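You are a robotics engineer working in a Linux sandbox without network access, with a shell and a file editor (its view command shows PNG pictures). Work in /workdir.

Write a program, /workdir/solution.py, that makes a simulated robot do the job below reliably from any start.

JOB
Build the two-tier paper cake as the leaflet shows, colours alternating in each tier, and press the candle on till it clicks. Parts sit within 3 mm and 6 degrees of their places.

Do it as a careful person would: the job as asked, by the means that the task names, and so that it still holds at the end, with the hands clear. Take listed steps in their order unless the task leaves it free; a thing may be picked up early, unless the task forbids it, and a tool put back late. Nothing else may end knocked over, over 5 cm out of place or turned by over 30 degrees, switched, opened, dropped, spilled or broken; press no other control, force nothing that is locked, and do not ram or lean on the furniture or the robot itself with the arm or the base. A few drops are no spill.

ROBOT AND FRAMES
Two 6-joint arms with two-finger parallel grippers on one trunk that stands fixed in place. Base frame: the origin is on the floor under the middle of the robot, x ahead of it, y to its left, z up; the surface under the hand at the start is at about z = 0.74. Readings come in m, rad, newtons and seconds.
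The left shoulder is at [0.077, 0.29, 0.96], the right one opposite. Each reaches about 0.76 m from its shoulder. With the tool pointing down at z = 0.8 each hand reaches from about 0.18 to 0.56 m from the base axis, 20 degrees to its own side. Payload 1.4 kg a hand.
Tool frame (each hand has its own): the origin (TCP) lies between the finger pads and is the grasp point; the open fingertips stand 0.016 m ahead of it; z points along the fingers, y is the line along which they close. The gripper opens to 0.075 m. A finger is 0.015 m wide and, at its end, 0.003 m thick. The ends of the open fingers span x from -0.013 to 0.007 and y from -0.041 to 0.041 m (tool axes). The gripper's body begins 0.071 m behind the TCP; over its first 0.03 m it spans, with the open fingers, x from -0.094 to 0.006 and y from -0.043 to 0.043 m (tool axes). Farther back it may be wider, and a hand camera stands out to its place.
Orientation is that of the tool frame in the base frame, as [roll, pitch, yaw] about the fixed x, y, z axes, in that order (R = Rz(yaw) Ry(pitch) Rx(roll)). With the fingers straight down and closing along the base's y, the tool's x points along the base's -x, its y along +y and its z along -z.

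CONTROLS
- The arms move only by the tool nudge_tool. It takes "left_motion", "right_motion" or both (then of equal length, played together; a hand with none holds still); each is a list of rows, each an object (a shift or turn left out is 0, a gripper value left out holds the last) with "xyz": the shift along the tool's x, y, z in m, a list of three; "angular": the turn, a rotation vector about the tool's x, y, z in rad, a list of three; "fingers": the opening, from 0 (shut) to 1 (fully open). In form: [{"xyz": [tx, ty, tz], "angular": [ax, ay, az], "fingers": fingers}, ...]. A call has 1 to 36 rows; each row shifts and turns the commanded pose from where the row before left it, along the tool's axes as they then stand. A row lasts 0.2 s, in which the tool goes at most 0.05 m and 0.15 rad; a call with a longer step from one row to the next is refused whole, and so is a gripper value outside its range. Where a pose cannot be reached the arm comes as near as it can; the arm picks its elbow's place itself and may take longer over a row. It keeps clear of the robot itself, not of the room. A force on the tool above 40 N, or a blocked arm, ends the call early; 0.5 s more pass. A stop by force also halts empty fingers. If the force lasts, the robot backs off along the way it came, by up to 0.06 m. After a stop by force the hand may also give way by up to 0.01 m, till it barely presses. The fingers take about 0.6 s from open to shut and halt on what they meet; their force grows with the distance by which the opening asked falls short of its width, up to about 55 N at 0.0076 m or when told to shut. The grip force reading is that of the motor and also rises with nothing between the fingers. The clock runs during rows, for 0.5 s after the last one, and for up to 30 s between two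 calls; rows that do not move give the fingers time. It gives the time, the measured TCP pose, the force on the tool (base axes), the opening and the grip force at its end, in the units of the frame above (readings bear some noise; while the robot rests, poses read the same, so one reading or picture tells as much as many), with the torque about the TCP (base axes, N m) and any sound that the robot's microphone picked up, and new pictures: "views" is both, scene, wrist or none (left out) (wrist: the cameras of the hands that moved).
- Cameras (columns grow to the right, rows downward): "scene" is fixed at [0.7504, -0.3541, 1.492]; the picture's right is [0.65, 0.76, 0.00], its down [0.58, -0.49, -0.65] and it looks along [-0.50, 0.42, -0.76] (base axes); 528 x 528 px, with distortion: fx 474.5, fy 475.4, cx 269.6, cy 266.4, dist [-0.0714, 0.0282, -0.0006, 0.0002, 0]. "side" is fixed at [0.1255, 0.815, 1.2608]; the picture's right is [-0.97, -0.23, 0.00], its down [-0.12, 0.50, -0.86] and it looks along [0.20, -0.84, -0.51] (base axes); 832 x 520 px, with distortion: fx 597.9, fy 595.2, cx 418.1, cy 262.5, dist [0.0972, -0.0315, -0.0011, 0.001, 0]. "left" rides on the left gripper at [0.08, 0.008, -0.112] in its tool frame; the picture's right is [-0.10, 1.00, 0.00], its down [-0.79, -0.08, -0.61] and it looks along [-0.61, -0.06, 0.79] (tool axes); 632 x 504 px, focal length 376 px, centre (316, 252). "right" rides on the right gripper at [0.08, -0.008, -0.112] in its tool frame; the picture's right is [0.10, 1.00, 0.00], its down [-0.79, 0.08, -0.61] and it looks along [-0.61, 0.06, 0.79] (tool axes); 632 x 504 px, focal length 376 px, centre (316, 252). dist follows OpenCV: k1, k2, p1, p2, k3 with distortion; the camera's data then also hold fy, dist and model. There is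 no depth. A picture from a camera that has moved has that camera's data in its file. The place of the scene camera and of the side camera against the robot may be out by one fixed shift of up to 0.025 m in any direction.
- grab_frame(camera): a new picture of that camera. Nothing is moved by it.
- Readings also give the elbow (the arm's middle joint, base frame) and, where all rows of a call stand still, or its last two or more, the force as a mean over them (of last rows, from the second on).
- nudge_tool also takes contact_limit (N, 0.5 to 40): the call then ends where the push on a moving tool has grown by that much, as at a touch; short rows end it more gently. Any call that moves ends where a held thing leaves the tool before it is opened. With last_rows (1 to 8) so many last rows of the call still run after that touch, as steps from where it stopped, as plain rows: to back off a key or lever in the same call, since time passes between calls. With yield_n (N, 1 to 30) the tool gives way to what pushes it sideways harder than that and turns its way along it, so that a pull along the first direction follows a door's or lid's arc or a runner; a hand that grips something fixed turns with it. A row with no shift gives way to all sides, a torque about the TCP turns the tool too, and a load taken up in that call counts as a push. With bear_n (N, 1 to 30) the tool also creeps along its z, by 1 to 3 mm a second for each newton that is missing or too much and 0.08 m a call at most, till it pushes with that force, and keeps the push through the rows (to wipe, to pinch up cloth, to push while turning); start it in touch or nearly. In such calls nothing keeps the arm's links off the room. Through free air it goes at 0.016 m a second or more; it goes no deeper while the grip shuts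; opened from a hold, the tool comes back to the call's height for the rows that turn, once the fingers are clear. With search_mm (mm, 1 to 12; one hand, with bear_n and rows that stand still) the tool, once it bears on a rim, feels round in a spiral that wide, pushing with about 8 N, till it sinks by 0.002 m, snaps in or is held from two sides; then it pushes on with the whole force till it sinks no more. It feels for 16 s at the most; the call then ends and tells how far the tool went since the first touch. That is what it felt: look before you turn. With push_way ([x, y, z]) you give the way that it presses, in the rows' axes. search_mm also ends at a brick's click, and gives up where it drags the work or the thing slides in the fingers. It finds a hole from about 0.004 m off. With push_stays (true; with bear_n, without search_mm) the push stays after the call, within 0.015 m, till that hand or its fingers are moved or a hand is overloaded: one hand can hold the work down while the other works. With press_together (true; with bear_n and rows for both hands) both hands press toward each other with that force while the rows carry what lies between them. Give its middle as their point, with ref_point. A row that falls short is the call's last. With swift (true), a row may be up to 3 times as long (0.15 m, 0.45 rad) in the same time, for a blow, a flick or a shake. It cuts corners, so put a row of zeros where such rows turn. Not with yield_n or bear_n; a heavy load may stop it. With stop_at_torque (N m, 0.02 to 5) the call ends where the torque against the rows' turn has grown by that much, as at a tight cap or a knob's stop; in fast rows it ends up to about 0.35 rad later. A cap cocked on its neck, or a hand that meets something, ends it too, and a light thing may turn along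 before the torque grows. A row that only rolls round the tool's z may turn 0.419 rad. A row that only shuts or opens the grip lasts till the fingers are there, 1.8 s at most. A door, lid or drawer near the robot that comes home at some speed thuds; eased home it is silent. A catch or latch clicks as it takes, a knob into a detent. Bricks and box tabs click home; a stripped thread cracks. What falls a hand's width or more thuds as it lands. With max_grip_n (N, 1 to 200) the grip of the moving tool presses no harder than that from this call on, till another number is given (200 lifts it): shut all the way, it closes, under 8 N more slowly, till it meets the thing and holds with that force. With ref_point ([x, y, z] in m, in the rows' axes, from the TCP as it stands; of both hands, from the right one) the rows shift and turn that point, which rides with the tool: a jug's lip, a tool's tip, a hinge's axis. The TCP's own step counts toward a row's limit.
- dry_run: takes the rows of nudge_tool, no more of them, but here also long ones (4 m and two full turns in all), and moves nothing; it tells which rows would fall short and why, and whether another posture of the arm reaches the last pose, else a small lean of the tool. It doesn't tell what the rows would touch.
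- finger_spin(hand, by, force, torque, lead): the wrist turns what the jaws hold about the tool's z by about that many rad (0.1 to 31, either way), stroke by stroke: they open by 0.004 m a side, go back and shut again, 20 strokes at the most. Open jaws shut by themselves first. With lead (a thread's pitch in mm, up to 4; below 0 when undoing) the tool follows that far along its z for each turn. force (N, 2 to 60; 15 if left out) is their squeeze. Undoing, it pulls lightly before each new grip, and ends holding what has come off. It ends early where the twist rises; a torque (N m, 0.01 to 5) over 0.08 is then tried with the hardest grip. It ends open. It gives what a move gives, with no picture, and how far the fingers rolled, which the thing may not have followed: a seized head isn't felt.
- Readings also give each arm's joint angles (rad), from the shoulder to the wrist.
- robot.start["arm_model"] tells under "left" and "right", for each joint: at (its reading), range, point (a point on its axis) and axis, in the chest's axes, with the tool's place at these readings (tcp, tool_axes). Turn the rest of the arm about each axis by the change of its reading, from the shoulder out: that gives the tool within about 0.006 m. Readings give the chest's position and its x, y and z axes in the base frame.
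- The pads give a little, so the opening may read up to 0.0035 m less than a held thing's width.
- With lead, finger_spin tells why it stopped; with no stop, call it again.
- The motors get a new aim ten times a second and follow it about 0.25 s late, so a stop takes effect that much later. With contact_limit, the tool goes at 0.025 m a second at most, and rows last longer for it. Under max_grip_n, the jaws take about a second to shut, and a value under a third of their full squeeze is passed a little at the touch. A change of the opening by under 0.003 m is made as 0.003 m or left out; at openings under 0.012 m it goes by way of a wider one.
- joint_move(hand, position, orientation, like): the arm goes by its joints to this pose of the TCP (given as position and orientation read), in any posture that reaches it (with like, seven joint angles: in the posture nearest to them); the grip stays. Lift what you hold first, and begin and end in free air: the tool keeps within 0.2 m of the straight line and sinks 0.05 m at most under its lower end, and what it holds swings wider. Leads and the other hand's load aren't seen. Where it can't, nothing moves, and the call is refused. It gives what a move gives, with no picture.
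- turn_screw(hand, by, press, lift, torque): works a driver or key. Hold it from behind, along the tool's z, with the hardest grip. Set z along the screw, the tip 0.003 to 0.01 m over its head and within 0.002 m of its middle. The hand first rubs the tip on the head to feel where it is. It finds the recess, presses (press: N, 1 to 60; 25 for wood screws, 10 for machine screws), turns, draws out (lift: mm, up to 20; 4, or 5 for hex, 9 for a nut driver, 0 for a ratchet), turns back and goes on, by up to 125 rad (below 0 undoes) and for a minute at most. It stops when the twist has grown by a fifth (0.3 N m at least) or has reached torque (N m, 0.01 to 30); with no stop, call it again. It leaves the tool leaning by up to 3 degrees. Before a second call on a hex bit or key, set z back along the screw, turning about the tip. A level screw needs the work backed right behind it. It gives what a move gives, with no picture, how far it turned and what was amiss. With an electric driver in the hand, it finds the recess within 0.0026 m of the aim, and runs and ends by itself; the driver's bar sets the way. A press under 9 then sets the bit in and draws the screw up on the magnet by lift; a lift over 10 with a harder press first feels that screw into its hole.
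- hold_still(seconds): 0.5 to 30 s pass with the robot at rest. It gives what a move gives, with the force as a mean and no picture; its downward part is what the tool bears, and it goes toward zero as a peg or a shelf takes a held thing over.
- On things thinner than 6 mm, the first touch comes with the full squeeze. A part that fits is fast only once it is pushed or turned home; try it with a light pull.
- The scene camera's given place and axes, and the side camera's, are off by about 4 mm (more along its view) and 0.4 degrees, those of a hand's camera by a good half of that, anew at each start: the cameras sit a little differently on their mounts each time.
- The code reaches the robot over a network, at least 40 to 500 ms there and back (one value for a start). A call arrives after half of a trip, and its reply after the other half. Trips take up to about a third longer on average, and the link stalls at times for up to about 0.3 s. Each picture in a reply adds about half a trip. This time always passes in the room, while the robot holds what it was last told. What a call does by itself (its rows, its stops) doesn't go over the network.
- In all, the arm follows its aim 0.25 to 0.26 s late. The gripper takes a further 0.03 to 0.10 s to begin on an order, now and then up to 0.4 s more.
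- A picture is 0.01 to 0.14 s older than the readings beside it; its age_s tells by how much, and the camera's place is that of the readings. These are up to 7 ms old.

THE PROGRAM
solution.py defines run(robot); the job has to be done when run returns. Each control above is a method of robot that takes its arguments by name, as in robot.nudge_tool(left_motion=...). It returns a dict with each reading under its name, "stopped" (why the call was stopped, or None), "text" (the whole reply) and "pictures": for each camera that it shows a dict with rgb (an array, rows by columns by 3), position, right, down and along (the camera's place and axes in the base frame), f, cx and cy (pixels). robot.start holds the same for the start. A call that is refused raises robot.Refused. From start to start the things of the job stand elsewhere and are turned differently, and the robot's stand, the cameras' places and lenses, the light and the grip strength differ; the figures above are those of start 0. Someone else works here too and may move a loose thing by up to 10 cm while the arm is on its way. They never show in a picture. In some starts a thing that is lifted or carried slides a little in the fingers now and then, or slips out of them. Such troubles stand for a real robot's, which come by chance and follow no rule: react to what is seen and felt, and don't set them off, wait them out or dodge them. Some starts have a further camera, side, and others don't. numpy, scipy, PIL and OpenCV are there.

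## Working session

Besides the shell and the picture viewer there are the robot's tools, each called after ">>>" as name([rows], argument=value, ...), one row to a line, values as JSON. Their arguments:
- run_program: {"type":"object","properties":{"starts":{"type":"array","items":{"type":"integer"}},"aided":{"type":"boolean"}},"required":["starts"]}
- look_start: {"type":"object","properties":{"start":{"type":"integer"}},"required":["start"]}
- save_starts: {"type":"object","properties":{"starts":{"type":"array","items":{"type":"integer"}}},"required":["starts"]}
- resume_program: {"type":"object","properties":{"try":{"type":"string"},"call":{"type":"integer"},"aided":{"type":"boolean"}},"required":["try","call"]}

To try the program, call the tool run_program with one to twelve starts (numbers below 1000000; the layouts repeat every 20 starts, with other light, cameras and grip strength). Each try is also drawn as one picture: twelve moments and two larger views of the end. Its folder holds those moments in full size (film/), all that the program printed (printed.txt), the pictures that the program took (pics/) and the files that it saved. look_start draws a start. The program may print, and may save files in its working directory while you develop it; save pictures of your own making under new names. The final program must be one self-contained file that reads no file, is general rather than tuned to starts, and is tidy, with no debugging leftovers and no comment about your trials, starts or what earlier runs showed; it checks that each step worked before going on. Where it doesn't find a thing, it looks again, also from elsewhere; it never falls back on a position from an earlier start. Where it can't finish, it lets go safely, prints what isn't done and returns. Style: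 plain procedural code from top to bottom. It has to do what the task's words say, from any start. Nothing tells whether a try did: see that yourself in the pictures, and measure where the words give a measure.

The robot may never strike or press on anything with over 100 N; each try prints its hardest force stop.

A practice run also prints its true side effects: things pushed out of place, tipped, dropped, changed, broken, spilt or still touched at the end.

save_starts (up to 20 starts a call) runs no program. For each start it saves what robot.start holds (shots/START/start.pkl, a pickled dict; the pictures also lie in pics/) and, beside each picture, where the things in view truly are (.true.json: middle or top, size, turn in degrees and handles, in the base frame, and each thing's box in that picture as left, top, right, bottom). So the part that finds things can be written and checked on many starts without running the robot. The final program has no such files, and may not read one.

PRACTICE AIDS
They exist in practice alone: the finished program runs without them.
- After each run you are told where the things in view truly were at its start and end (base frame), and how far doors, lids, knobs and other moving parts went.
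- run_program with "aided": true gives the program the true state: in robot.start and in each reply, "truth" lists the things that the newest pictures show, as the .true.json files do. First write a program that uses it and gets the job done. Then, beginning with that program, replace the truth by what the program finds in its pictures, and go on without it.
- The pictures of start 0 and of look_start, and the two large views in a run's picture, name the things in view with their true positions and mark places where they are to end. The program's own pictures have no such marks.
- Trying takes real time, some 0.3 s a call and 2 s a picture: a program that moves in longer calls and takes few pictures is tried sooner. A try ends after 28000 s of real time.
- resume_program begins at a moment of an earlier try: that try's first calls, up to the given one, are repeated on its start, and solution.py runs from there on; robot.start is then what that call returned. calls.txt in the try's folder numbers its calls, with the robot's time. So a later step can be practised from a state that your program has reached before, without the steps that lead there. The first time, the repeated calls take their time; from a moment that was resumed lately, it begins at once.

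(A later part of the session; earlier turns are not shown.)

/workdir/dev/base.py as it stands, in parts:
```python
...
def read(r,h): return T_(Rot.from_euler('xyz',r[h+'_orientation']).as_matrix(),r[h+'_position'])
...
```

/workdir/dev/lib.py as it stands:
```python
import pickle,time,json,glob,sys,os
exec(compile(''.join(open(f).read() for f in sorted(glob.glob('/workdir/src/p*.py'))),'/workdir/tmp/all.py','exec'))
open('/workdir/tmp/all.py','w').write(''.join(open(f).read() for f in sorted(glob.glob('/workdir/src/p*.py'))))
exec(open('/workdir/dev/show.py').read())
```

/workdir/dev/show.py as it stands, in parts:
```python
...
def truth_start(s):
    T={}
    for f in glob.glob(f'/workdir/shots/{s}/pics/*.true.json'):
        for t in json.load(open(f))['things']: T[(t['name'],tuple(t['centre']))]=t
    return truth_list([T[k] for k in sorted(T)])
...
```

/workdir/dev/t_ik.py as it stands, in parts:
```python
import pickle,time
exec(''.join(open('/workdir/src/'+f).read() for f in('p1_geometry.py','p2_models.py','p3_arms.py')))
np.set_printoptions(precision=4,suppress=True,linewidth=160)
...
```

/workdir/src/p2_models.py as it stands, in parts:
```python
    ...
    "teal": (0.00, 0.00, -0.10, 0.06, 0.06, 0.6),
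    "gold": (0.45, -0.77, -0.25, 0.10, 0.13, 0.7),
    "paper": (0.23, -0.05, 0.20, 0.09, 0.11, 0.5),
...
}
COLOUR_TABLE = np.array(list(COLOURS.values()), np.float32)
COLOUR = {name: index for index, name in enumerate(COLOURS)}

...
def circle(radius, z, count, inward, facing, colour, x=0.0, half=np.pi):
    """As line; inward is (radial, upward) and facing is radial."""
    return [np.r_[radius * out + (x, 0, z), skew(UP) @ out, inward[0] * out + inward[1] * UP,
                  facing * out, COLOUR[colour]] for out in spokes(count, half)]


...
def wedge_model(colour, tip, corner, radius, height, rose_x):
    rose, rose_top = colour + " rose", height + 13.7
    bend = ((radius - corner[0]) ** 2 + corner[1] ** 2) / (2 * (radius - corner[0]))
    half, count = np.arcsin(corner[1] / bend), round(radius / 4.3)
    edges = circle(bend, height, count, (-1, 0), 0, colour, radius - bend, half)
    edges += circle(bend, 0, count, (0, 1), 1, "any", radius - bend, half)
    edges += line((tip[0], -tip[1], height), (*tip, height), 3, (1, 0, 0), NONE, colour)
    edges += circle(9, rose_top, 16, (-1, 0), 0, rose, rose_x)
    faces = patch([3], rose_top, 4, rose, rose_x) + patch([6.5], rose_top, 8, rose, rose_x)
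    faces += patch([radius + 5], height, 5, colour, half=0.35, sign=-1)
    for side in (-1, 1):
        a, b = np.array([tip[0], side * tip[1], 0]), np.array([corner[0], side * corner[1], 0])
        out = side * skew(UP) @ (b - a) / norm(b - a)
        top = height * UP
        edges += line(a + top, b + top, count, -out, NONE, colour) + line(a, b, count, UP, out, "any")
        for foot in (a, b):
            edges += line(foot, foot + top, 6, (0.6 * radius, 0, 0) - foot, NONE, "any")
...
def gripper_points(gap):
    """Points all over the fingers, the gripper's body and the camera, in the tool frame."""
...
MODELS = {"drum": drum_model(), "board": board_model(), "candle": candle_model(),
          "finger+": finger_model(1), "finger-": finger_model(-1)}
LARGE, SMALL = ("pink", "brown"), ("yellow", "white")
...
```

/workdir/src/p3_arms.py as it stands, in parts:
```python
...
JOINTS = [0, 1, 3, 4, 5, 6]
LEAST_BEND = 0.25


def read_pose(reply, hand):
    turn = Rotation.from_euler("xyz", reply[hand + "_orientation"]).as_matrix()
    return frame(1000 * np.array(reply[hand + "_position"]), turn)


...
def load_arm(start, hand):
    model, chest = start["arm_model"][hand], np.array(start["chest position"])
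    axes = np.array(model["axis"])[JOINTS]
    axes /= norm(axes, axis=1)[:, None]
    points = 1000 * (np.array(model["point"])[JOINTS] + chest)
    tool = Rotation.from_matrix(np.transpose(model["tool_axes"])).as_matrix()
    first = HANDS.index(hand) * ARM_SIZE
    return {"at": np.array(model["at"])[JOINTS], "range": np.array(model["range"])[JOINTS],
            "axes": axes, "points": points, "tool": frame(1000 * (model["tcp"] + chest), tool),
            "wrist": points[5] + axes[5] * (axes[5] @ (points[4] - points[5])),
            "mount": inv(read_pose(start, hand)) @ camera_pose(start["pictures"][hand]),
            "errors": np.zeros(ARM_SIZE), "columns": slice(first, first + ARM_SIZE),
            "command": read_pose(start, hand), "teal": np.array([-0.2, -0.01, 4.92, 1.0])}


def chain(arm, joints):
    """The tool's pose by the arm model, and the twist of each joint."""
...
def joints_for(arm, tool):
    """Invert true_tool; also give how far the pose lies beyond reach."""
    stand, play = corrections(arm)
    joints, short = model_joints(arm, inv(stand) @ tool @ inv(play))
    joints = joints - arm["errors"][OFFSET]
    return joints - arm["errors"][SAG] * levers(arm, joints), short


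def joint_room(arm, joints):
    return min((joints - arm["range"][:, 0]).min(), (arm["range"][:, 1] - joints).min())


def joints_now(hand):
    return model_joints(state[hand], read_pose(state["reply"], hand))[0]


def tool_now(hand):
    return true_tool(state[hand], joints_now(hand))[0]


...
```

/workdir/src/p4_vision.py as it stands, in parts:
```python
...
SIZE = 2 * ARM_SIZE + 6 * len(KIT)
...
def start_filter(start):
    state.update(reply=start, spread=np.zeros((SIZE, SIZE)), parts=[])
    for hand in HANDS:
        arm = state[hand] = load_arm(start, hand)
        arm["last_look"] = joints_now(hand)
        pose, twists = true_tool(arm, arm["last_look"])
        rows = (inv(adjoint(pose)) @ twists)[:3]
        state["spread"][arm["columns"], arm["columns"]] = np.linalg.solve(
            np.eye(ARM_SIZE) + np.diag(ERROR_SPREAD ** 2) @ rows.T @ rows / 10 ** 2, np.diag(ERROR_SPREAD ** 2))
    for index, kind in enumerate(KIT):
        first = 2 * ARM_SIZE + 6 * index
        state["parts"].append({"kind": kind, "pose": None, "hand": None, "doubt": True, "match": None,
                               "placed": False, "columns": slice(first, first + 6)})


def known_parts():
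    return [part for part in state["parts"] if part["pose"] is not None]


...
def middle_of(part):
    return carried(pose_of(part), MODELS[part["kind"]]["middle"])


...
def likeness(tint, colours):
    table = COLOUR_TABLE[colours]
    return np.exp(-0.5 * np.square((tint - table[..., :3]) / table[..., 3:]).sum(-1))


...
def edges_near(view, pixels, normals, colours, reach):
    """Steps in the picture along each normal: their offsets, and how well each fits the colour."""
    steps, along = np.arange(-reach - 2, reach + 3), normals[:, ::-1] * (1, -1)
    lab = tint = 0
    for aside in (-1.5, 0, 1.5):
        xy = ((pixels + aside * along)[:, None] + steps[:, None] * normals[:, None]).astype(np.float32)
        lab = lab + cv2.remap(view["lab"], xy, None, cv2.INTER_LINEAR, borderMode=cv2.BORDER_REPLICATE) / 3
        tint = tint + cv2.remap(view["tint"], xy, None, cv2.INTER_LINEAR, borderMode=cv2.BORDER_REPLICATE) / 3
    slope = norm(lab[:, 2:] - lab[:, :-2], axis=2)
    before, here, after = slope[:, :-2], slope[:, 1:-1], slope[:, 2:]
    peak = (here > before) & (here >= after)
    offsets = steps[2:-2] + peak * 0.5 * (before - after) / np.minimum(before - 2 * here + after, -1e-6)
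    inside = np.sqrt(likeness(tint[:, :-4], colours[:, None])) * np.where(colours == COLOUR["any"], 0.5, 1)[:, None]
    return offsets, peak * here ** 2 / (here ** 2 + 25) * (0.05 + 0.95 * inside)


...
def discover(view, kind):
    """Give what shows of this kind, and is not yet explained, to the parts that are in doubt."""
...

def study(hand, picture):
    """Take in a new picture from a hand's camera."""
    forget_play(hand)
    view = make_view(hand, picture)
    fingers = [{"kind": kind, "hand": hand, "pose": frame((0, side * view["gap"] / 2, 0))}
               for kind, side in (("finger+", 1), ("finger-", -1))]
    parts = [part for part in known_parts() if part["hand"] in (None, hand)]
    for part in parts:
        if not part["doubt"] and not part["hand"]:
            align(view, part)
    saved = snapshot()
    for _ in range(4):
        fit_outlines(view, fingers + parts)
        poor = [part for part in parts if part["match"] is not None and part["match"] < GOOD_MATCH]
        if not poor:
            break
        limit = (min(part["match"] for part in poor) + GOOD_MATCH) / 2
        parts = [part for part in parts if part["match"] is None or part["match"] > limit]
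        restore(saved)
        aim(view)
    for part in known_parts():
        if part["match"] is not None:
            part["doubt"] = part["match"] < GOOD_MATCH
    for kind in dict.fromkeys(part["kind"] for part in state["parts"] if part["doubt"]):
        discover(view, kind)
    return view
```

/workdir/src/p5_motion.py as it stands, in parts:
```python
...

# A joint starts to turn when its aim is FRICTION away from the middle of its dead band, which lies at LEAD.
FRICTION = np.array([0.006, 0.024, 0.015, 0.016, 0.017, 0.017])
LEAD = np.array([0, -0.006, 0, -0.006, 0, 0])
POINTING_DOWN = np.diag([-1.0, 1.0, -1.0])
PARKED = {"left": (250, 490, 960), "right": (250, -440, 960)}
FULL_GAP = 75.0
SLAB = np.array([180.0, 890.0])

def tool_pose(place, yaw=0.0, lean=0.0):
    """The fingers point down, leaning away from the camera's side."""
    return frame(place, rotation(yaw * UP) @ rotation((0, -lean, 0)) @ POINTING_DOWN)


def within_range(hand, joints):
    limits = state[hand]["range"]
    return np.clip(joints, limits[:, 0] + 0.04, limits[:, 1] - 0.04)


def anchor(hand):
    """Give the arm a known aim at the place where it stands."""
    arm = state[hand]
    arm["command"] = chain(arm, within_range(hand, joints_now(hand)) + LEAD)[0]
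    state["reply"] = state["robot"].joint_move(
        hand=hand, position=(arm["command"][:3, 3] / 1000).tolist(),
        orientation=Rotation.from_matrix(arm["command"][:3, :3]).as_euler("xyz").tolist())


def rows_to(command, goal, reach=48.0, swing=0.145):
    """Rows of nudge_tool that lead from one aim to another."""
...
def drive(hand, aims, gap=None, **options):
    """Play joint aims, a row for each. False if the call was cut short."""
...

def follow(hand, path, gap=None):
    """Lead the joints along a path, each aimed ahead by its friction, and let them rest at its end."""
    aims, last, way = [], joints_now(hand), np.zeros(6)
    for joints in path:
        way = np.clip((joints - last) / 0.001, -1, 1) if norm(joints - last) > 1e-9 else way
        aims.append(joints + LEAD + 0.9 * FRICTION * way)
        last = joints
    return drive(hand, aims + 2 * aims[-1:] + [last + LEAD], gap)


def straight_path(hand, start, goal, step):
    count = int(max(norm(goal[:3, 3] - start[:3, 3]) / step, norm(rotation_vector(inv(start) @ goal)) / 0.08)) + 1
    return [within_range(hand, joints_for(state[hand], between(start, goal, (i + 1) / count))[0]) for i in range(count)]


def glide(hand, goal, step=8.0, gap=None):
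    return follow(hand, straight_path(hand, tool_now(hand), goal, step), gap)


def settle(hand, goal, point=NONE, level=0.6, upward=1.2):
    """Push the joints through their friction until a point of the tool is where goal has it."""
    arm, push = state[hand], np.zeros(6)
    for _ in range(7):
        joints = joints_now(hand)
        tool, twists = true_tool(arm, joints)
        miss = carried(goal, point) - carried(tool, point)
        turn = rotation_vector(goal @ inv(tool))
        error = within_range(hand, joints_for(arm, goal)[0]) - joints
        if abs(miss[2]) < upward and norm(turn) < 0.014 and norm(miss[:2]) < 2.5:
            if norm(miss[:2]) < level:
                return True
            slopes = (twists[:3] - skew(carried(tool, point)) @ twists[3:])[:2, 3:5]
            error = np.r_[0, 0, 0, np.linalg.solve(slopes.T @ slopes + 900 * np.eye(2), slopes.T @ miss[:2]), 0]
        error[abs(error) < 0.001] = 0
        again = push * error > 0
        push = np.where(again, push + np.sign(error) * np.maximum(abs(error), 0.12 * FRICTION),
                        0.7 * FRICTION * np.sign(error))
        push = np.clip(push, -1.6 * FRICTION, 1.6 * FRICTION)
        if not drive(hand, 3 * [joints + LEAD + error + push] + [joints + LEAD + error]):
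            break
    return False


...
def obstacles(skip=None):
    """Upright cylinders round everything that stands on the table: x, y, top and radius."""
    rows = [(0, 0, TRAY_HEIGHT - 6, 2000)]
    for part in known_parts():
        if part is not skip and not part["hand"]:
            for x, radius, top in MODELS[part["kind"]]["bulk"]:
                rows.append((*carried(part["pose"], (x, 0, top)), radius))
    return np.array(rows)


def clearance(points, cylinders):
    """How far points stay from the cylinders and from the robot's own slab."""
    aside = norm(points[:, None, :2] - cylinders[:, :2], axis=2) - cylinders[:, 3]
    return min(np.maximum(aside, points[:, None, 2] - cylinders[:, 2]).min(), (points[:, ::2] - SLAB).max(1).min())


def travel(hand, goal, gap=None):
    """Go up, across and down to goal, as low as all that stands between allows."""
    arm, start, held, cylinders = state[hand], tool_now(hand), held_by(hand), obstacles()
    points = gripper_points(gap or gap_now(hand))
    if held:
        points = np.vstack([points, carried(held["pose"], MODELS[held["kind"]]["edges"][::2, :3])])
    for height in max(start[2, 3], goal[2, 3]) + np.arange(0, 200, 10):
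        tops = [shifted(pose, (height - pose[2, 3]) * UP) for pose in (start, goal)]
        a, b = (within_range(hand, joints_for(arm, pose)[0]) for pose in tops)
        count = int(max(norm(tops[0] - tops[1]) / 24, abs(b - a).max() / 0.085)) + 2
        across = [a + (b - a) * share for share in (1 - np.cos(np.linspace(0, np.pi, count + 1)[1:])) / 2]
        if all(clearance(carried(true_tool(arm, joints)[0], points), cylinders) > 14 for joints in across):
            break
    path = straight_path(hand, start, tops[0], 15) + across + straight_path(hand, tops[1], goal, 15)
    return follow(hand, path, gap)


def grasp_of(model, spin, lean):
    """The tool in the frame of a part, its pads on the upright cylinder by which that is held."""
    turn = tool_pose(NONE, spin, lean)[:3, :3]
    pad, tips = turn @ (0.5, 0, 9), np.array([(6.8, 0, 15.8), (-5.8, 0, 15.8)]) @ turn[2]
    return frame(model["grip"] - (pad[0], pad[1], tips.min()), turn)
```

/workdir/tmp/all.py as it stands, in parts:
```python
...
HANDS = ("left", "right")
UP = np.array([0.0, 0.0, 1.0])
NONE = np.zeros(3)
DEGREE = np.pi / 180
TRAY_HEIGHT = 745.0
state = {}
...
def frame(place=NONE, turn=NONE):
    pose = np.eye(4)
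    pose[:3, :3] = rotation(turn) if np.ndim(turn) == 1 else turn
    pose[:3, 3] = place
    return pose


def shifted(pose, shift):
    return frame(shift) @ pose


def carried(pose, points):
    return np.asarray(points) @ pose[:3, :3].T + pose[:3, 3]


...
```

View /workdir/tmp/m.png

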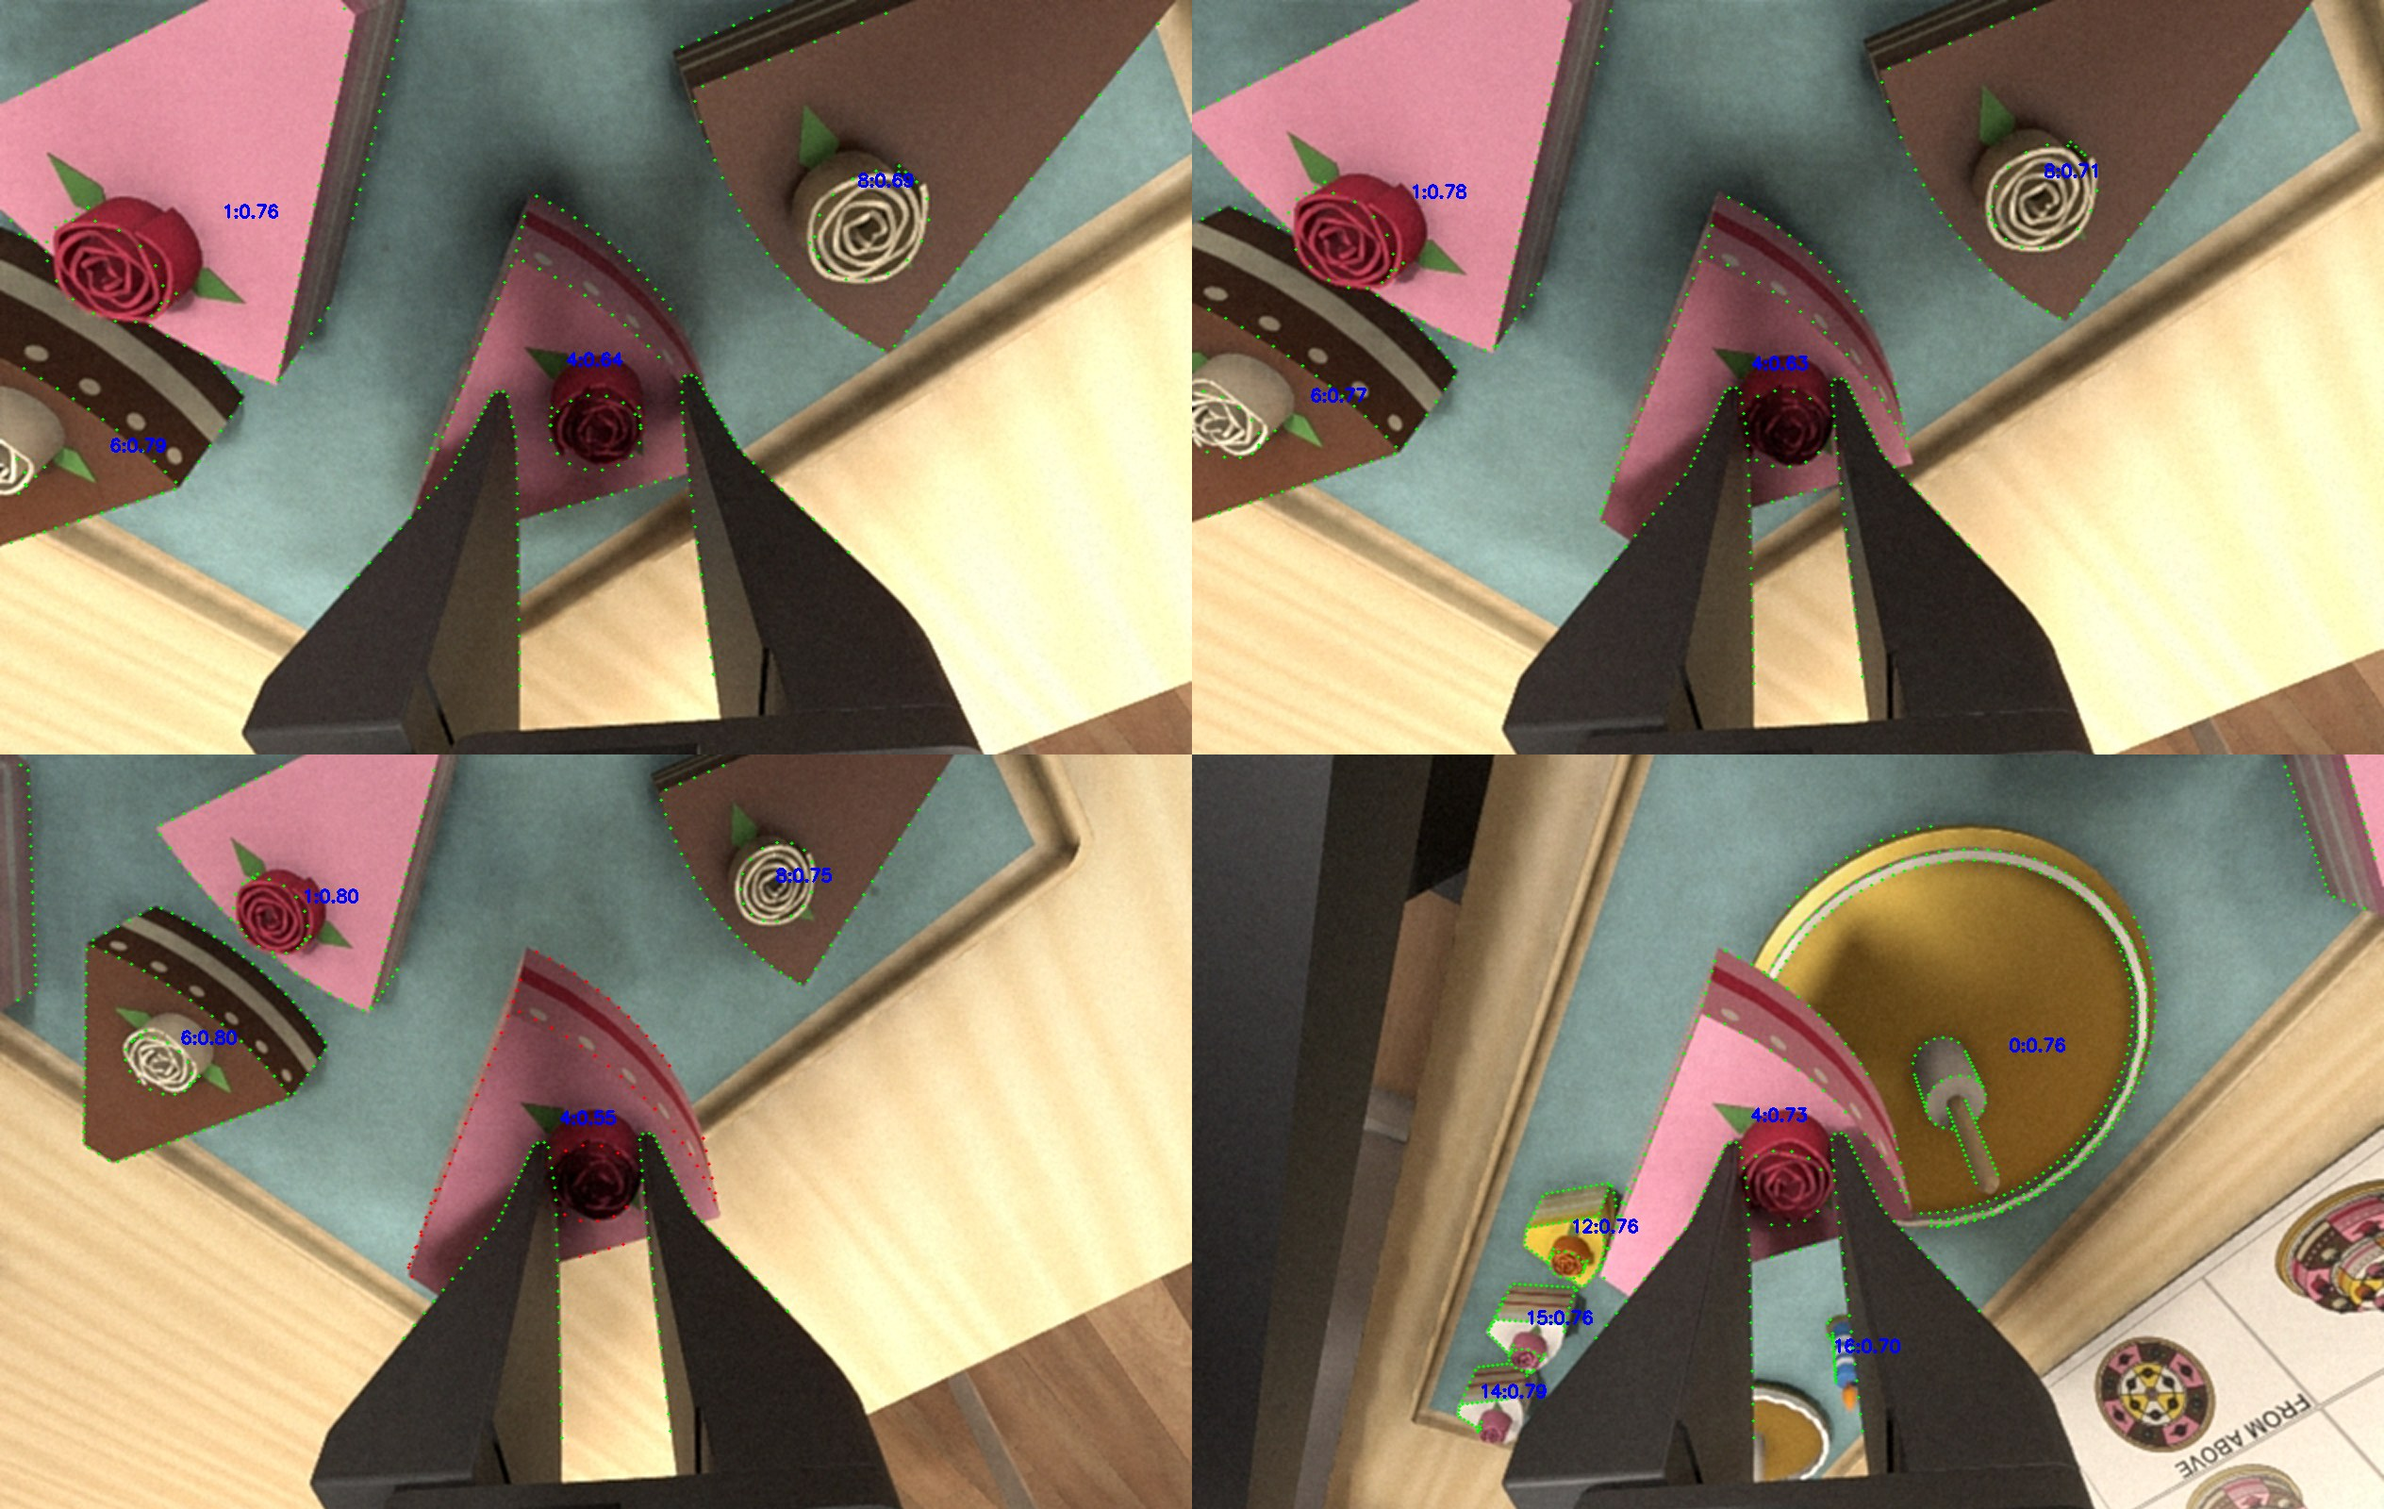

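```bash
cd /workdir/src; python3 - <<'E'
s=open('p2_models.py').read()
a=s.index('    "gold": (');b=s.index('}\nCOLOUR_TABLE')
s=s[:a]+'''    "gold": (0.45, -0.77, -0.35, 0.10, 0.14, 0.8),
    "paper": (0.23, -0.05, 0.05, 0.09, 0.11, 0.6),
    "tube": (0.23, -0.08, -0.30, 0.10, 0.14, 0.7),
    "wood": (0.40, -0.35, -0.40, 0.13, 0.18, 0.8),
    "blue": (-0.25, 0.37, -0.65, 0.16, 0.11, 0.8),
    "wax": (-0.03, 0.22, -0.45, 0.22, 0.13, 0.8),
    "flame": (0.70, -1.10, -0.45, 0.14, 0.30, 0.8),
    "finger": (0.22, -0.05, -1.60, 0.16, 0.16, 0.6),
    "pink": (0.61, 0.13, -0.25, 0.12, 0.07, 0.7),
    "pink rose": (1.30, 0.28, -1.60, 0.30, 0.16, 0.8),
    "brown": (0.55, -0.20, -0.95, 0.09, 0.08, 0.6),
    "brown rose": (0.30, -0.18, -0.40, 0.10, 0.09, 0.7),
    "yellow": (0.37, -0.90, -0.05, 0.08, 0.16, 0.65),
    "yellow rose": (0.85, -0.69, -0.90, 0.18, 0.20, 0.7),
    "white": (0.24, -0.03, 0.05, 0.07, 0.06, 0.6),
    "white rose": (0.76, 0.20, -0.90, 0.18, 0.10, 0.7),
'''+s[b:]
s=s.replace('''    edges += circle(9, rose_top, 16, (-1, 0), 0, rose, rose_x)
''','''    edges += circle(9, rose_top, 16, (-1, 0), -1, rose, rose_x) + circle(8.2, height, 16, (0, 1), 1, rose, rose_x)
''')
open('p2_models.py','w').write(s)
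s=open('p4_vision.py').read()
s=s.replace('(here ** 2 + 25)','(here ** 2 + 16)')
s=s.replace('''    for kind in dict.fromkeys(part["kind"] for part in state["parts"] if part["doubt"]):
        discover(view, kind)
''','''    for kind in dict.fromkeys(part["kind"] for part in state["parts"] if part["doubt"] and not part["hand"]):
        discover(view, kind)
    note_tray(view)
''')
s=s.replace('''def study(hand, picture):''','''def note_tray(view):
    """Widen the known floor of the tray by the largest teal patch in the view."""
    teal = (likeness(view["tint"][::4, ::4], COLOUR["teal"]) > 0.3).astype(np.uint8)
    count, labels, stats, _ = cv2.connectedComponentsWithStats(cv2.erode(teal, np.ones((3, 3))))
    if count > 1 and stats[1:, 4].max() > 400 and any(part["match"] for part in known_parts() if not part["hand"]):
        pixels = 4 * np.argwhere(labels == 1 + stats[1:, 4].argmax())[:, ::-1]
        rays = np.c_[(pixels - view["centre"]) / view["f"], np.ones(len(pixels))] @ view["camera"][:3, :3].T
        rays = rays[rays[:, 2] < -0.6]
        eye = view["camera"][:3, 3]
        points = np.vstack([state["tray"], (eye + rays * (TRAY_HEIGHT - eye[2]) / rays[:, 2:])[:, :2]])
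        state["tray"] = cv2.convexHull(points.astype(np.float32))[:, 0] if len(points) else points


def study(hand, picture):''')
s=s.replace('spread=np.zeros((SIZE, SIZE)), parts=[])','spread=np.zeros((SIZE, SIZE)), parts=[], tray=np.zeros((0, 2)))')
s=s.replace('"placed": False,','"seat": None,')
open('p4_vision.py','w').write(s)
s=open('p3_arms.py').read()
s=s.replace('''"command": read_pose(start, hand), ''','''"command": read_pose(start, hand), "lead": LEAD.copy(), "friction": FRICTION.copy(),
            ''')
s=s.replace('''LEAST_BEND = 0.25
''','''LEAST_BEND = 0.25
# A joint starts to turn when its aim is FRICTION away from the middle of its dead band, which lies at LEAD.
FRICTION = np.array([0.006, 0.023, 0.015, 0.015, 0.016, 0.016])
LEAD = np.array([0, -0.004, -0.001, -0.002, 0, 0])
''')
open('p3_arms.py','w').write(s)
s=open('p5_motion.py').read()
a=s.index('# A joint starts');b=s.index('POINTING_DOWN =')
s=s[:a]+s[b:]
s=s.replace('SLAB = np.array([180.0, 890.0])','SLAB = np.array([150.0, 880.0])')
s=s.replace('joints_now(hand)) + LEAD)[0]','joints_now(hand)) + arm["lead"])[0]')
a=s.index('def follow(');b=s.index('def straight_path')
s=s[:a]+'''def follow(hand, path, gap=None, free=True):
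    """Lead the joints along a path, each aimed ahead by its friction, which moves in free air refine."""
    arm, aims, last = state[hand], [], joints_now(hand)
    for joints in path:
        way, last = np.clip((joints - last) / 0.001, -1, 1), joints
        aims.append(joints + arm["lead"] + arm["friction"] * way)
    done = drive(hand, aims + 2 * aims[-1:] + [last + arm["lead"]], gap)
    if done and free:
        lag = np.clip(last - joints_now(hand), -0.012, 0.012) * (abs(way) == 1)
        arm["lead"] = np.clip(arm["lead"] + 0.25 * lag, LEAD - 0.6 * FRICTION, LEAD + 0.6 * FRICTION)
        arm["friction"] = np.clip(arm["friction"] + 0.15 * lag * way, 0.6 * FRICTION, 1.4 * FRICTION)
    return done


'''+s[b:]
s=s.replace('''def glide(hand, goal, step=8.0, gap=None):
    return follow(hand, straight_path(hand, tool_now(hand), goal, step), gap)''','''def glide(hand, goal, step=8.0, gap=None, free=True):
    return follow(hand, straight_path(hand, tool_now(hand), goal, step), gap, free)''')
s=s.replace('''        push = np.where(again, push + np.sign(error) * np.maximum(abs(error), 0.12 * FRICTION),
                        0.7 * FRICTION * np.sign(error))
        push = np.clip(push, -1.6 * FRICTION, 1.6 * FRICTION)
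        if not drive(hand, 3 * [joints + LEAD + error + push] + [joints + LEAD + error]):
''','''        push = np.where(again, push + np.sign(error) * np.maximum(abs(error), 0.15 * FRICTION),
                        0.7 * arm["friction"] * np.sign(error))
        push = np.clip(push, -1.7 * FRICTION, 1.7 * FRICTION)
        rest = joints + arm["lead"] + error
        if not drive(hand, 3 * [rest + push] + [rest]):
''')
s=s.replace('''    path = straight_path(hand, start, tops[0], 15) + across + straight_path(hand, tops[1], goal, 15)
''','''    path = straight_path(hand, start, tops[0], 15) + across
    if height > goal[2, 3] + 1:
        path += straight_path(hand, tops[1], goal, 15)
''')
s=s.replace('''    rows = [(0, 0, TRAY_HEIGHT - 6, 2000)]
''','''    rows = [(0, 0, TRAY_HEIGHT - 6, 2000)] + [(*state[hand]["points"][0, :2], 1020, 48) for hand in HANDS]
''')
a=s.index('def grasp_of')
s=s[:a]
open('p5_motion.py','w').write(s)
E
cat > p6_plan.py <<'E'
# ---------------------------------------------------------------- choosing grasps

LEANS = DEGREE * np.array([0, -9, 9, -18, 18, 26, 33, 39, 45])
SPINS = DEGREE * np.arange(0, 360, 15)
OPEN_BY = 16.0


def grasp_of(model, spin, lean):
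    """The tool in the frame of a part, its pads on the upright cylinder by which that is held."""
    turn = tool_pose(NONE, spin, lean)[:3, :3]
    pad, tips = turn @ (0.5, 0, 9), np.array([(6.8, 0, 15.8), (-5.8, 0, 15.8)]) @ turn[2]
    return frame(model["grip"] - (pad[0], pad[1], tips.min()), turn)


def grasp_costs(hand, part, pose, rise):
    """For each lean and spin, how awkward it is to hold the part at pose and by rise above it."""
    arm, model = state[hand], MODELS[part["kind"]]
    costs = np.full((len(LEANS), len(SPINS)), np.inf)
    if norm((carried(pose, model["grip"]) - arm["points"][0])[:2]) > 700:
        return costs
    points, cylinders = gripper_points(model["width"] + OPEN_BY), obstacles(skip=part)
    for row, column in np.ndindex(costs.shape):
        tool = pose @ grasp_of(model, SPINS[column], LEANS[row])
        high, short = joints_for(arm, shifted(tool, rise * UP))
        if short > 0 or high[2] < 0.56 or joint_room(arm, high) < 0.07:
            continue
        room = min(joint_room(arm, high), joint_room(arm, joints_for(arm, tool)[0]))
        clear = clearance(carried(tool, points), cylinders)
        if room > 0.07 and clear > 3:
            tight = np.maximum([1 - room / 0.35, 1 - (high[2] - 0.56) / 0.4, 2 - clear / 3], 0)
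            costs[row, column] = (LEANS[row] / 0.6) ** 2 + tight @ tight + 0.02 * abs(high[5])
    return costs


def turned(part, pose, steps):
    """The pose turned about the part's grip by so many spins."""
    grip = MODELS[part["kind"]]["grip"]
    return pose @ frame(grip, steps * SPINS[1] * UP) @ frame(-grip)


def would_pass(hand, tools):
    """Ask the robot whether it can take these poses with some room to spare."""
    arm, rows, command = state[hand], [], state[hand]["command"]
    for tool in tools:
        for shift in (120 * UP, (-8, 0, -4), 120 * UP):
            goal = chain(arm, within_range(hand, joints_for(arm, shifted(tool, shift))[0]))[0]
            rows.append(rows_to(command, goal, np.inf, np.inf)[0])
            command = goal
    short = state["robot"].dry_run(**{hand + "_motion": rows}).get(hand + " hand would fall short")
    return short


def carries(hand, part, source, costs_there, goal, costs_here, any_turn):
    """The ways to take a part from source to goal in one grasp, each with its cost."""
    ways = []
    for steps in range(len(SPINS)) if any_turn else [0]:
        costs = costs_there + np.roll(costs_here, -steps, 1)
        for row, column in np.argwhere(np.isfinite(costs)):
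            ways.append({"cost": costs[row, column], "hand": hand, "part": part, "source": source, "goal": goal,
                         "steps": steps, "spin": SPINS[column], "lean": LEANS[row]})
    return ways


def free_spots(part):
    """Places on the tray with room for the part, those in the middle of both arms' reach first."""
    model, cylinders, tray = MODELS[part["kind"]], obstacles(skip=part)[1:], state["tray"].astype(np.float32)
    radius = norm(model["edges"][:, :2] - model["grip"][:2], axis=1).max()
    spots = [np.array([x, y, TRAY_HEIGHT]) for x in range(260, 600, 10) for y in range(-350, 480, 10)
             if cv2.pointPolygonTest(tray, (x, y), True) > radius + 4]
    return [spot for spot in spots if clearance(spot[None], cylinders) > radius + 9]


def plan(candidates, goal, rise):
    """The best next carry toward goal: straight there or, if no grasp allows that, to a free spot."""
    kind = candidates[0]["kind"]
    here = {hand: grasp_costs(hand, candidates[0], goal, rise) for hand in HANDS}
    there = [(hand, part, grasp_costs(hand, part, part["pose"], 50)) for hand in HANDS for part in candidates]
    ways = [{**way, "relay": False} for hand, part, costs in there
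            for way in carries(hand, part, part["pose"], costs, goal, here[hand], MODELS[kind]["round"])]
    if not ways or min(way["cost"] for way in ways) > 3.5:
        spots = free_spots(candidates[0])
        for first, part, costs in there:
            for second in HANDS:
                if spots and np.isfinite(costs).any() and np.isfinite(here[second]).any():
                    ways += relays(first, second, part, costs, here[second], spots)
    return sorted(ways, key=lambda way: way["cost"])


def relays(first, second, part, costs_there, costs_here, spots):
    """The ways for the first hand to set a part down so that the second can take it to its goal."""
    shoulders = np.array([state[hand]["points"][0] for hand in (first, second)])
    spot = min(spots, key=lambda place: abs(norm((place - shoulders)[:, :2], axis=1) - 370).max())
    rest = frame(spot - MODELS[part["kind"]]["grip"] * (1, 1, 0))
    key = (first, second)
    down, up = grasp_costs(first, part, rest, 50), grasp_costs(second, part, rest, 50)
    onward = [(np.roll(up, -steps, 1) + costs_here).min() for steps in range(len(SPINS))]
    if MODELS[part["kind"]]["round"]:
        onward = [min(onward)] * len(SPINS)
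    return [{**way, "cost": way["cost"] + onward[way["steps"]] + 2, "relay": True}
            for way in carries(first, part, part["pose"], costs_there, rest, down, True) if onward[way["steps"]] < np.inf]


E
cat > /workdir/dev/t_plan.py <<'E'
exec(open('/workdir/dev/lib.py').read())
for s in map(int,sys.argv[1:]):
    d=pickle.load(open(f'/workdir/shots/{s}/start.pkl','rb'));start_filter(d);B=truth_start(s);t=time.time()
    for k,T,_ in B: p=next(p for p in state['parts'] if p['kind']==k and p['pose'] is None);p['pose']=T
    D=state['parts'][0]['pose'][:3,3];state['parts'][16]['pose']=frame(D+(55,-180,0))
    xs=[middle_of(p) for p in known_parts() if p['kind'] in LARGE];x0=np.min(xs,0)[0]-52
    state['tray']=np.array([[x0,D[1]-390],[x0+305,D[1]-390],[x0+305,D[1]+390],[x0,D[1]+390]],float);out=[]
    for k,angs,z,rise,o in (('pink',(0,90,180,270),12,62,10),('brown',(45,135,225,315),12,62,10),('board',(0,),52,74,0),('yellow',(270,30,150),55,62,7),('white',(330,90,210),55,62,7),('candle',(0,),103,30,0)):
        goals=[frame(D+z*UP,a*DEGREE*UP) for a in angs];goals.sort(key=lambda g:-norm(carried(g,MODELS[k]['grip'])[:2]-(60,300 if k in LARGE else -300)))
        for g in goals:
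            for tr in range(3):
                W=plan([p for p in known_parts() if p['kind']==k and p['seat'] is None],g@frame((o,0,0)),rise)
                if not W: out.append(k[:2]+':NONE');p=[p for p in known_parts() if p['kind']==k and p['seat'] is None][0];p['pose']=g;p['seat']=1;break
                w=W[0];out.append('%s:%s%d/%.1f%s'%(k[:2],w['hand'][0],round(w['lean']/DEGREE),w['cost'],'>' if w['relay'] else ''))
                if w['relay']: w['part']['pose']=turned(w['part'],w['goal'],w['steps'])
                else: w['part']['pose']=g;w['part']['seat']=1;break
    print(s,D[:2],'%.0fs'%(time.time()-t),' '.join(out),flush=True)
E
cd /workdir; export OMP_NUM_THREADS=1; python3 dev/t_plan.py $(seq 0 9) > tmp/a.txt 2>&1 & python3 dev/t_plan.py $(seq 10 19) > tmp/b.txt 2>&1; wait; cat tmp/a.txt tmp/b.txt
```

```text
0 [270.  71.] 18s pi:l0/0.0 pi:l0/0.0 pi:l0/0.0 pi:l0/0.0 br:l0/0.0 br:l0/0.0 br:l0/0.0 br:l-9/0.2 bo:r0/0.1 ye:l0/0.0 ye:r0/0.1 ye:r9/0.2 wh:r9/0.3 wh:r0/0.1 wh:r0/0.0 ca:l0/0.0
1 [437. 167.] 13s pi:l0/0.1 pi:l0/0.0 pi:l0/0.0 pi:l0/0.1 br:l0/0.1 br:l0/0.0 br:l0/0.0 br:l0/0.0 bo:r39/2.6 ye:l0/0.1 ye:l0/0.0 ye:l26/1.8 wh:l0/0.1 wh:l18/0.6 wh:r33/1.9 ca:l-9/0.5
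2 [493.  75.] 16s pi:l26/1.3 pi:l-18/0.8 pi:l0/0.1 pi:l-18/0.8 br:l26/1.4 br:l18/0.6 br:l0/0.1 br:l0/0.3 bo:r33/1.9 ye:l18/0.8 ye:r33/1.9 ye:r26/1.3 wh:l26/1.2 wh:r33/2.4 wh:r0/2.3> wh:l0/0.3 ca:r33/1.8
3 [384. 113.] 16s pi:l0/0.0 pi:l0/0.0 pi:l0/0.0 pi:l0/0.0 br:l0/0.1 br:l0/0.0 br:l0/0.0 br:l0/0.0 bo:r26/1.1 ye:l0/0.1 ye:l0/0.0 ye:r-9/0.4 wh:l9/0.3 wh:l18/0.6 wh:r-9/0.3 ca:l-9/0.5
4 [338.  89.] 17s pi:l0/0.0 pi:l0/0.0 pi:l0/0.0 pi:l0/0.0 br:l0/0.0 br:l0/0.0 br:l0/0.0 br:l0/0.0 bo:r-9/0.3 ye:l0/0.0 ye:l0/0.0 ye:r0/0.1 wh:l9/0.6 wh:l0/0.3 wh:r0/0.1 ca:l0/0.2
5 [383. 175.] 14s pi:l0/0.0 pi:l0/0.0 pi:l0/0.0 pi:l0/0.0 br:l0/0.0 br:l0/0.0 br:l0/0.0 br:l0/0.0 bo:r33/1.9 ye:l0/0.0 ye:l0/0.0 ye:l26/1.6 wh:l0/0.1 wh:l0/0.1 wh:l-9/0.4 ca:l0/0.0
6 [441. 109.] 12s pi:l0/0.3 pi:l0/0.1 pi:l0/0.0 pi:l-9/0.7 br:l-9/0.3 br:l0/0.0 br:l0/0.0 br:l0/0.2 bo:r33/1.8 ye:l9/0.1 ye:l-9/0.6 ye:r-18/1.0 wh:l18/0.8 wh:l33/1.9 wh:r-18/0.8 ca:l26/1.2
7 [440.  98.] 13s pi:l0/0.3 pi:l0/0.1 pi:l0/0.0 pi:l0/0.0 br:l-9/0.4 br:l0/0.0 br:l0/0.0 br:l0/0.0 bo:r26/1.5 ye:l9/0.1 ye:l9/0.2 ye:r-9/0.9 wh:l9/0.6 wh:l18/1.0 wh:r-9/0.6 ca:r26/1.3
8 [310. 136.] 16s pi:l0/0.0 pi:l0/0.0 pi:l0/0.0 pi:l0/0.0 br:l0/0.0 br:l0/0.0 br:l0/0.0 br:l0/0.0 bo:r18/0.6 ye:l0/0.0 ye:l0/0.0 ye:r-9/0.2 wh:l0/0.0 wh:l0/0.0 wh:r0/0.3 ca:l0/0.0
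9 [438. -29.] 14s pi:r18/1.0 pi:l26/1.2 pi:l0/0.0 pi:l0/0.2 br:l33/1.9 br:l18/0.6 br:l0/0.5 br:l0/0.0 bo:r-9/0.2 ye:r18/0.7 ye:r0/0.1 ye:r0/0.1 wh:r-9/0.4 wh:r-9/0.4 wh:r0/0.1 ca:r9/0.2
10 [385.  97.] 16s pi:l0/0.0 pi:l0/0.0 pi:l0/0.0 pi:l0/0.0 br:l0/0.1 br:l0/0.0 br:l0/0.0 br:l0/0.0 bo:r-18/0.7 ye:l0/0.1 ye:l0/0.0 ye:r-9/0.3 wh:l9/0.5 wh:l18/0.7 wh:r0/0.3 ca:r-9/0.6
11 [326.  60.] 17s pi:l0/0.0 pi:l0/0.0 pi:l0/0.0 pi:l0/0.0 br:l0/0.0 br:l0/0.0 br:l0/0.0 br:l-18/1.0 bo:r9/0.1 ye:l0/0.0 ye:r0/0.1 ye:r0/0.0 wh:r18/0.6 wh:r0/0.1 wh:r0/0.1 ca:r0/0.1
12 [447.  93.] 15s pi:l-9/0.4 pi:l0/0.1 pi:l0/0.0 pi:l0/0.1 br:l18/0.6 br:l9/0.2 br:l0/0.0 br:l0/0.0 bo:r26/1.5 ye:l9/0.2 ye:l-9/0.3 ye:r-18/1.1 wh:l18/0.7 wh:l26/1.4 wh:r-9/0.7 ca:r26/1.3
13 [550. 110.] 16s pi:l33/2.3 pi:l26/1.3 pi:l18/0.6 pi:NONE br:l33/2.2 br:l26/1.5 br:l18/0.6 br:l26/1.2 bo:r45/3.8 ye:l26/1.5 ye:r45/3.5 ye:l33/2.2 wh:l26/1.8 wh:r0/3.9> wh:l33/1.8 wh:r45/6.0> wh:l-9/0.6 ca:r45/3.6
14 [505.  76.] 15s pi:l26/1.7 pi:l-18/1.0 pi:l0/0.1 pi:l-18/1.0 br:l33/1.8 br:l18/1.0 br:l9/0.2 br:l-9/0.3 bo:r33/2.1 ye:l26/1.1 ye:r33/1.9 ye:r26/1.7 wh:l26/1.5 wh:r39/2.6 wh:r0/2.3> wh:l-9/0.3 ca:r33/1.9
15 [493.  63.] 12s pi:l26/1.4 pi:l-18/0.9 pi:l0/0.0 pi:l-18/0.8 br:l26/1.7 br:l18/0.8 br:l9/0.2 br:l0/0.1 bo:r33/1.8 ye:l18/1.0 ye:r26/1.6 ye:r26/1.2 wh:l26/1.8 wh:r33/2.1 wh:r-18/1.6 ca:r33/1.8
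16 [391. 130.] 14s pi:l0/0.0 pi:l0/0.0 pi:l0/0.0 pi:l0/0.0 br:l0/0.1 br:l0/0.0 br:l0/0.0 br:l0/0.0 bo:r26/1.3 ye:l0/0.0 ye:l0/0.0 ye:r-9/0.6 wh:l9/0.2 wh:l0/0.4 wh:r-9/0.7 ca:l-9/0.2
17 [400. 119.] 14s pi:l0/0.0 pi:l0/0.0 pi:l0/0.0 pi:l0/0.0 br:l0/0.1 br:l0/0.0 br:l0/0.0 br:l0/0.0 bo:r26/1.2 ye:l0/0.1 ye:l0/0.0 ye:r-9/0.6 wh:l9/0.2 wh:l18/0.6 wh:r-9/0.4 ca:l18/0.6
18 [388.  93.] 15s pi:l0/0.0 pi:l0/0.0 pi:l0/0.0 pi:l0/0.0 br:l0/0.1 br:l0/0.0 br:l0/0.0 br:l0/0.0 bo:r-18/0.7 ye:l0/0.1 ye:l0/0.0 ye:r-9/0.3 wh:l18/0.6 wh:r-18/1.0 wh:r0/0.3 ca:r-9/0.5
19 [512.  69.] 13s pi:l33/1.8 pi:l26/1.2 pi:l9/0.2 pi:NONE br:l33/1.9 br:l26/1.2 br:l9/0.5 br:l26/1.2 bo:r33/2.2 ye:l26/1.1 ye:r33/1.9 ye:r26/1.7 wh:l33/2.2 wh:r39/2.6 wh:r0/2.5> wh:l-9/0.5 ca:r33/2.0
```

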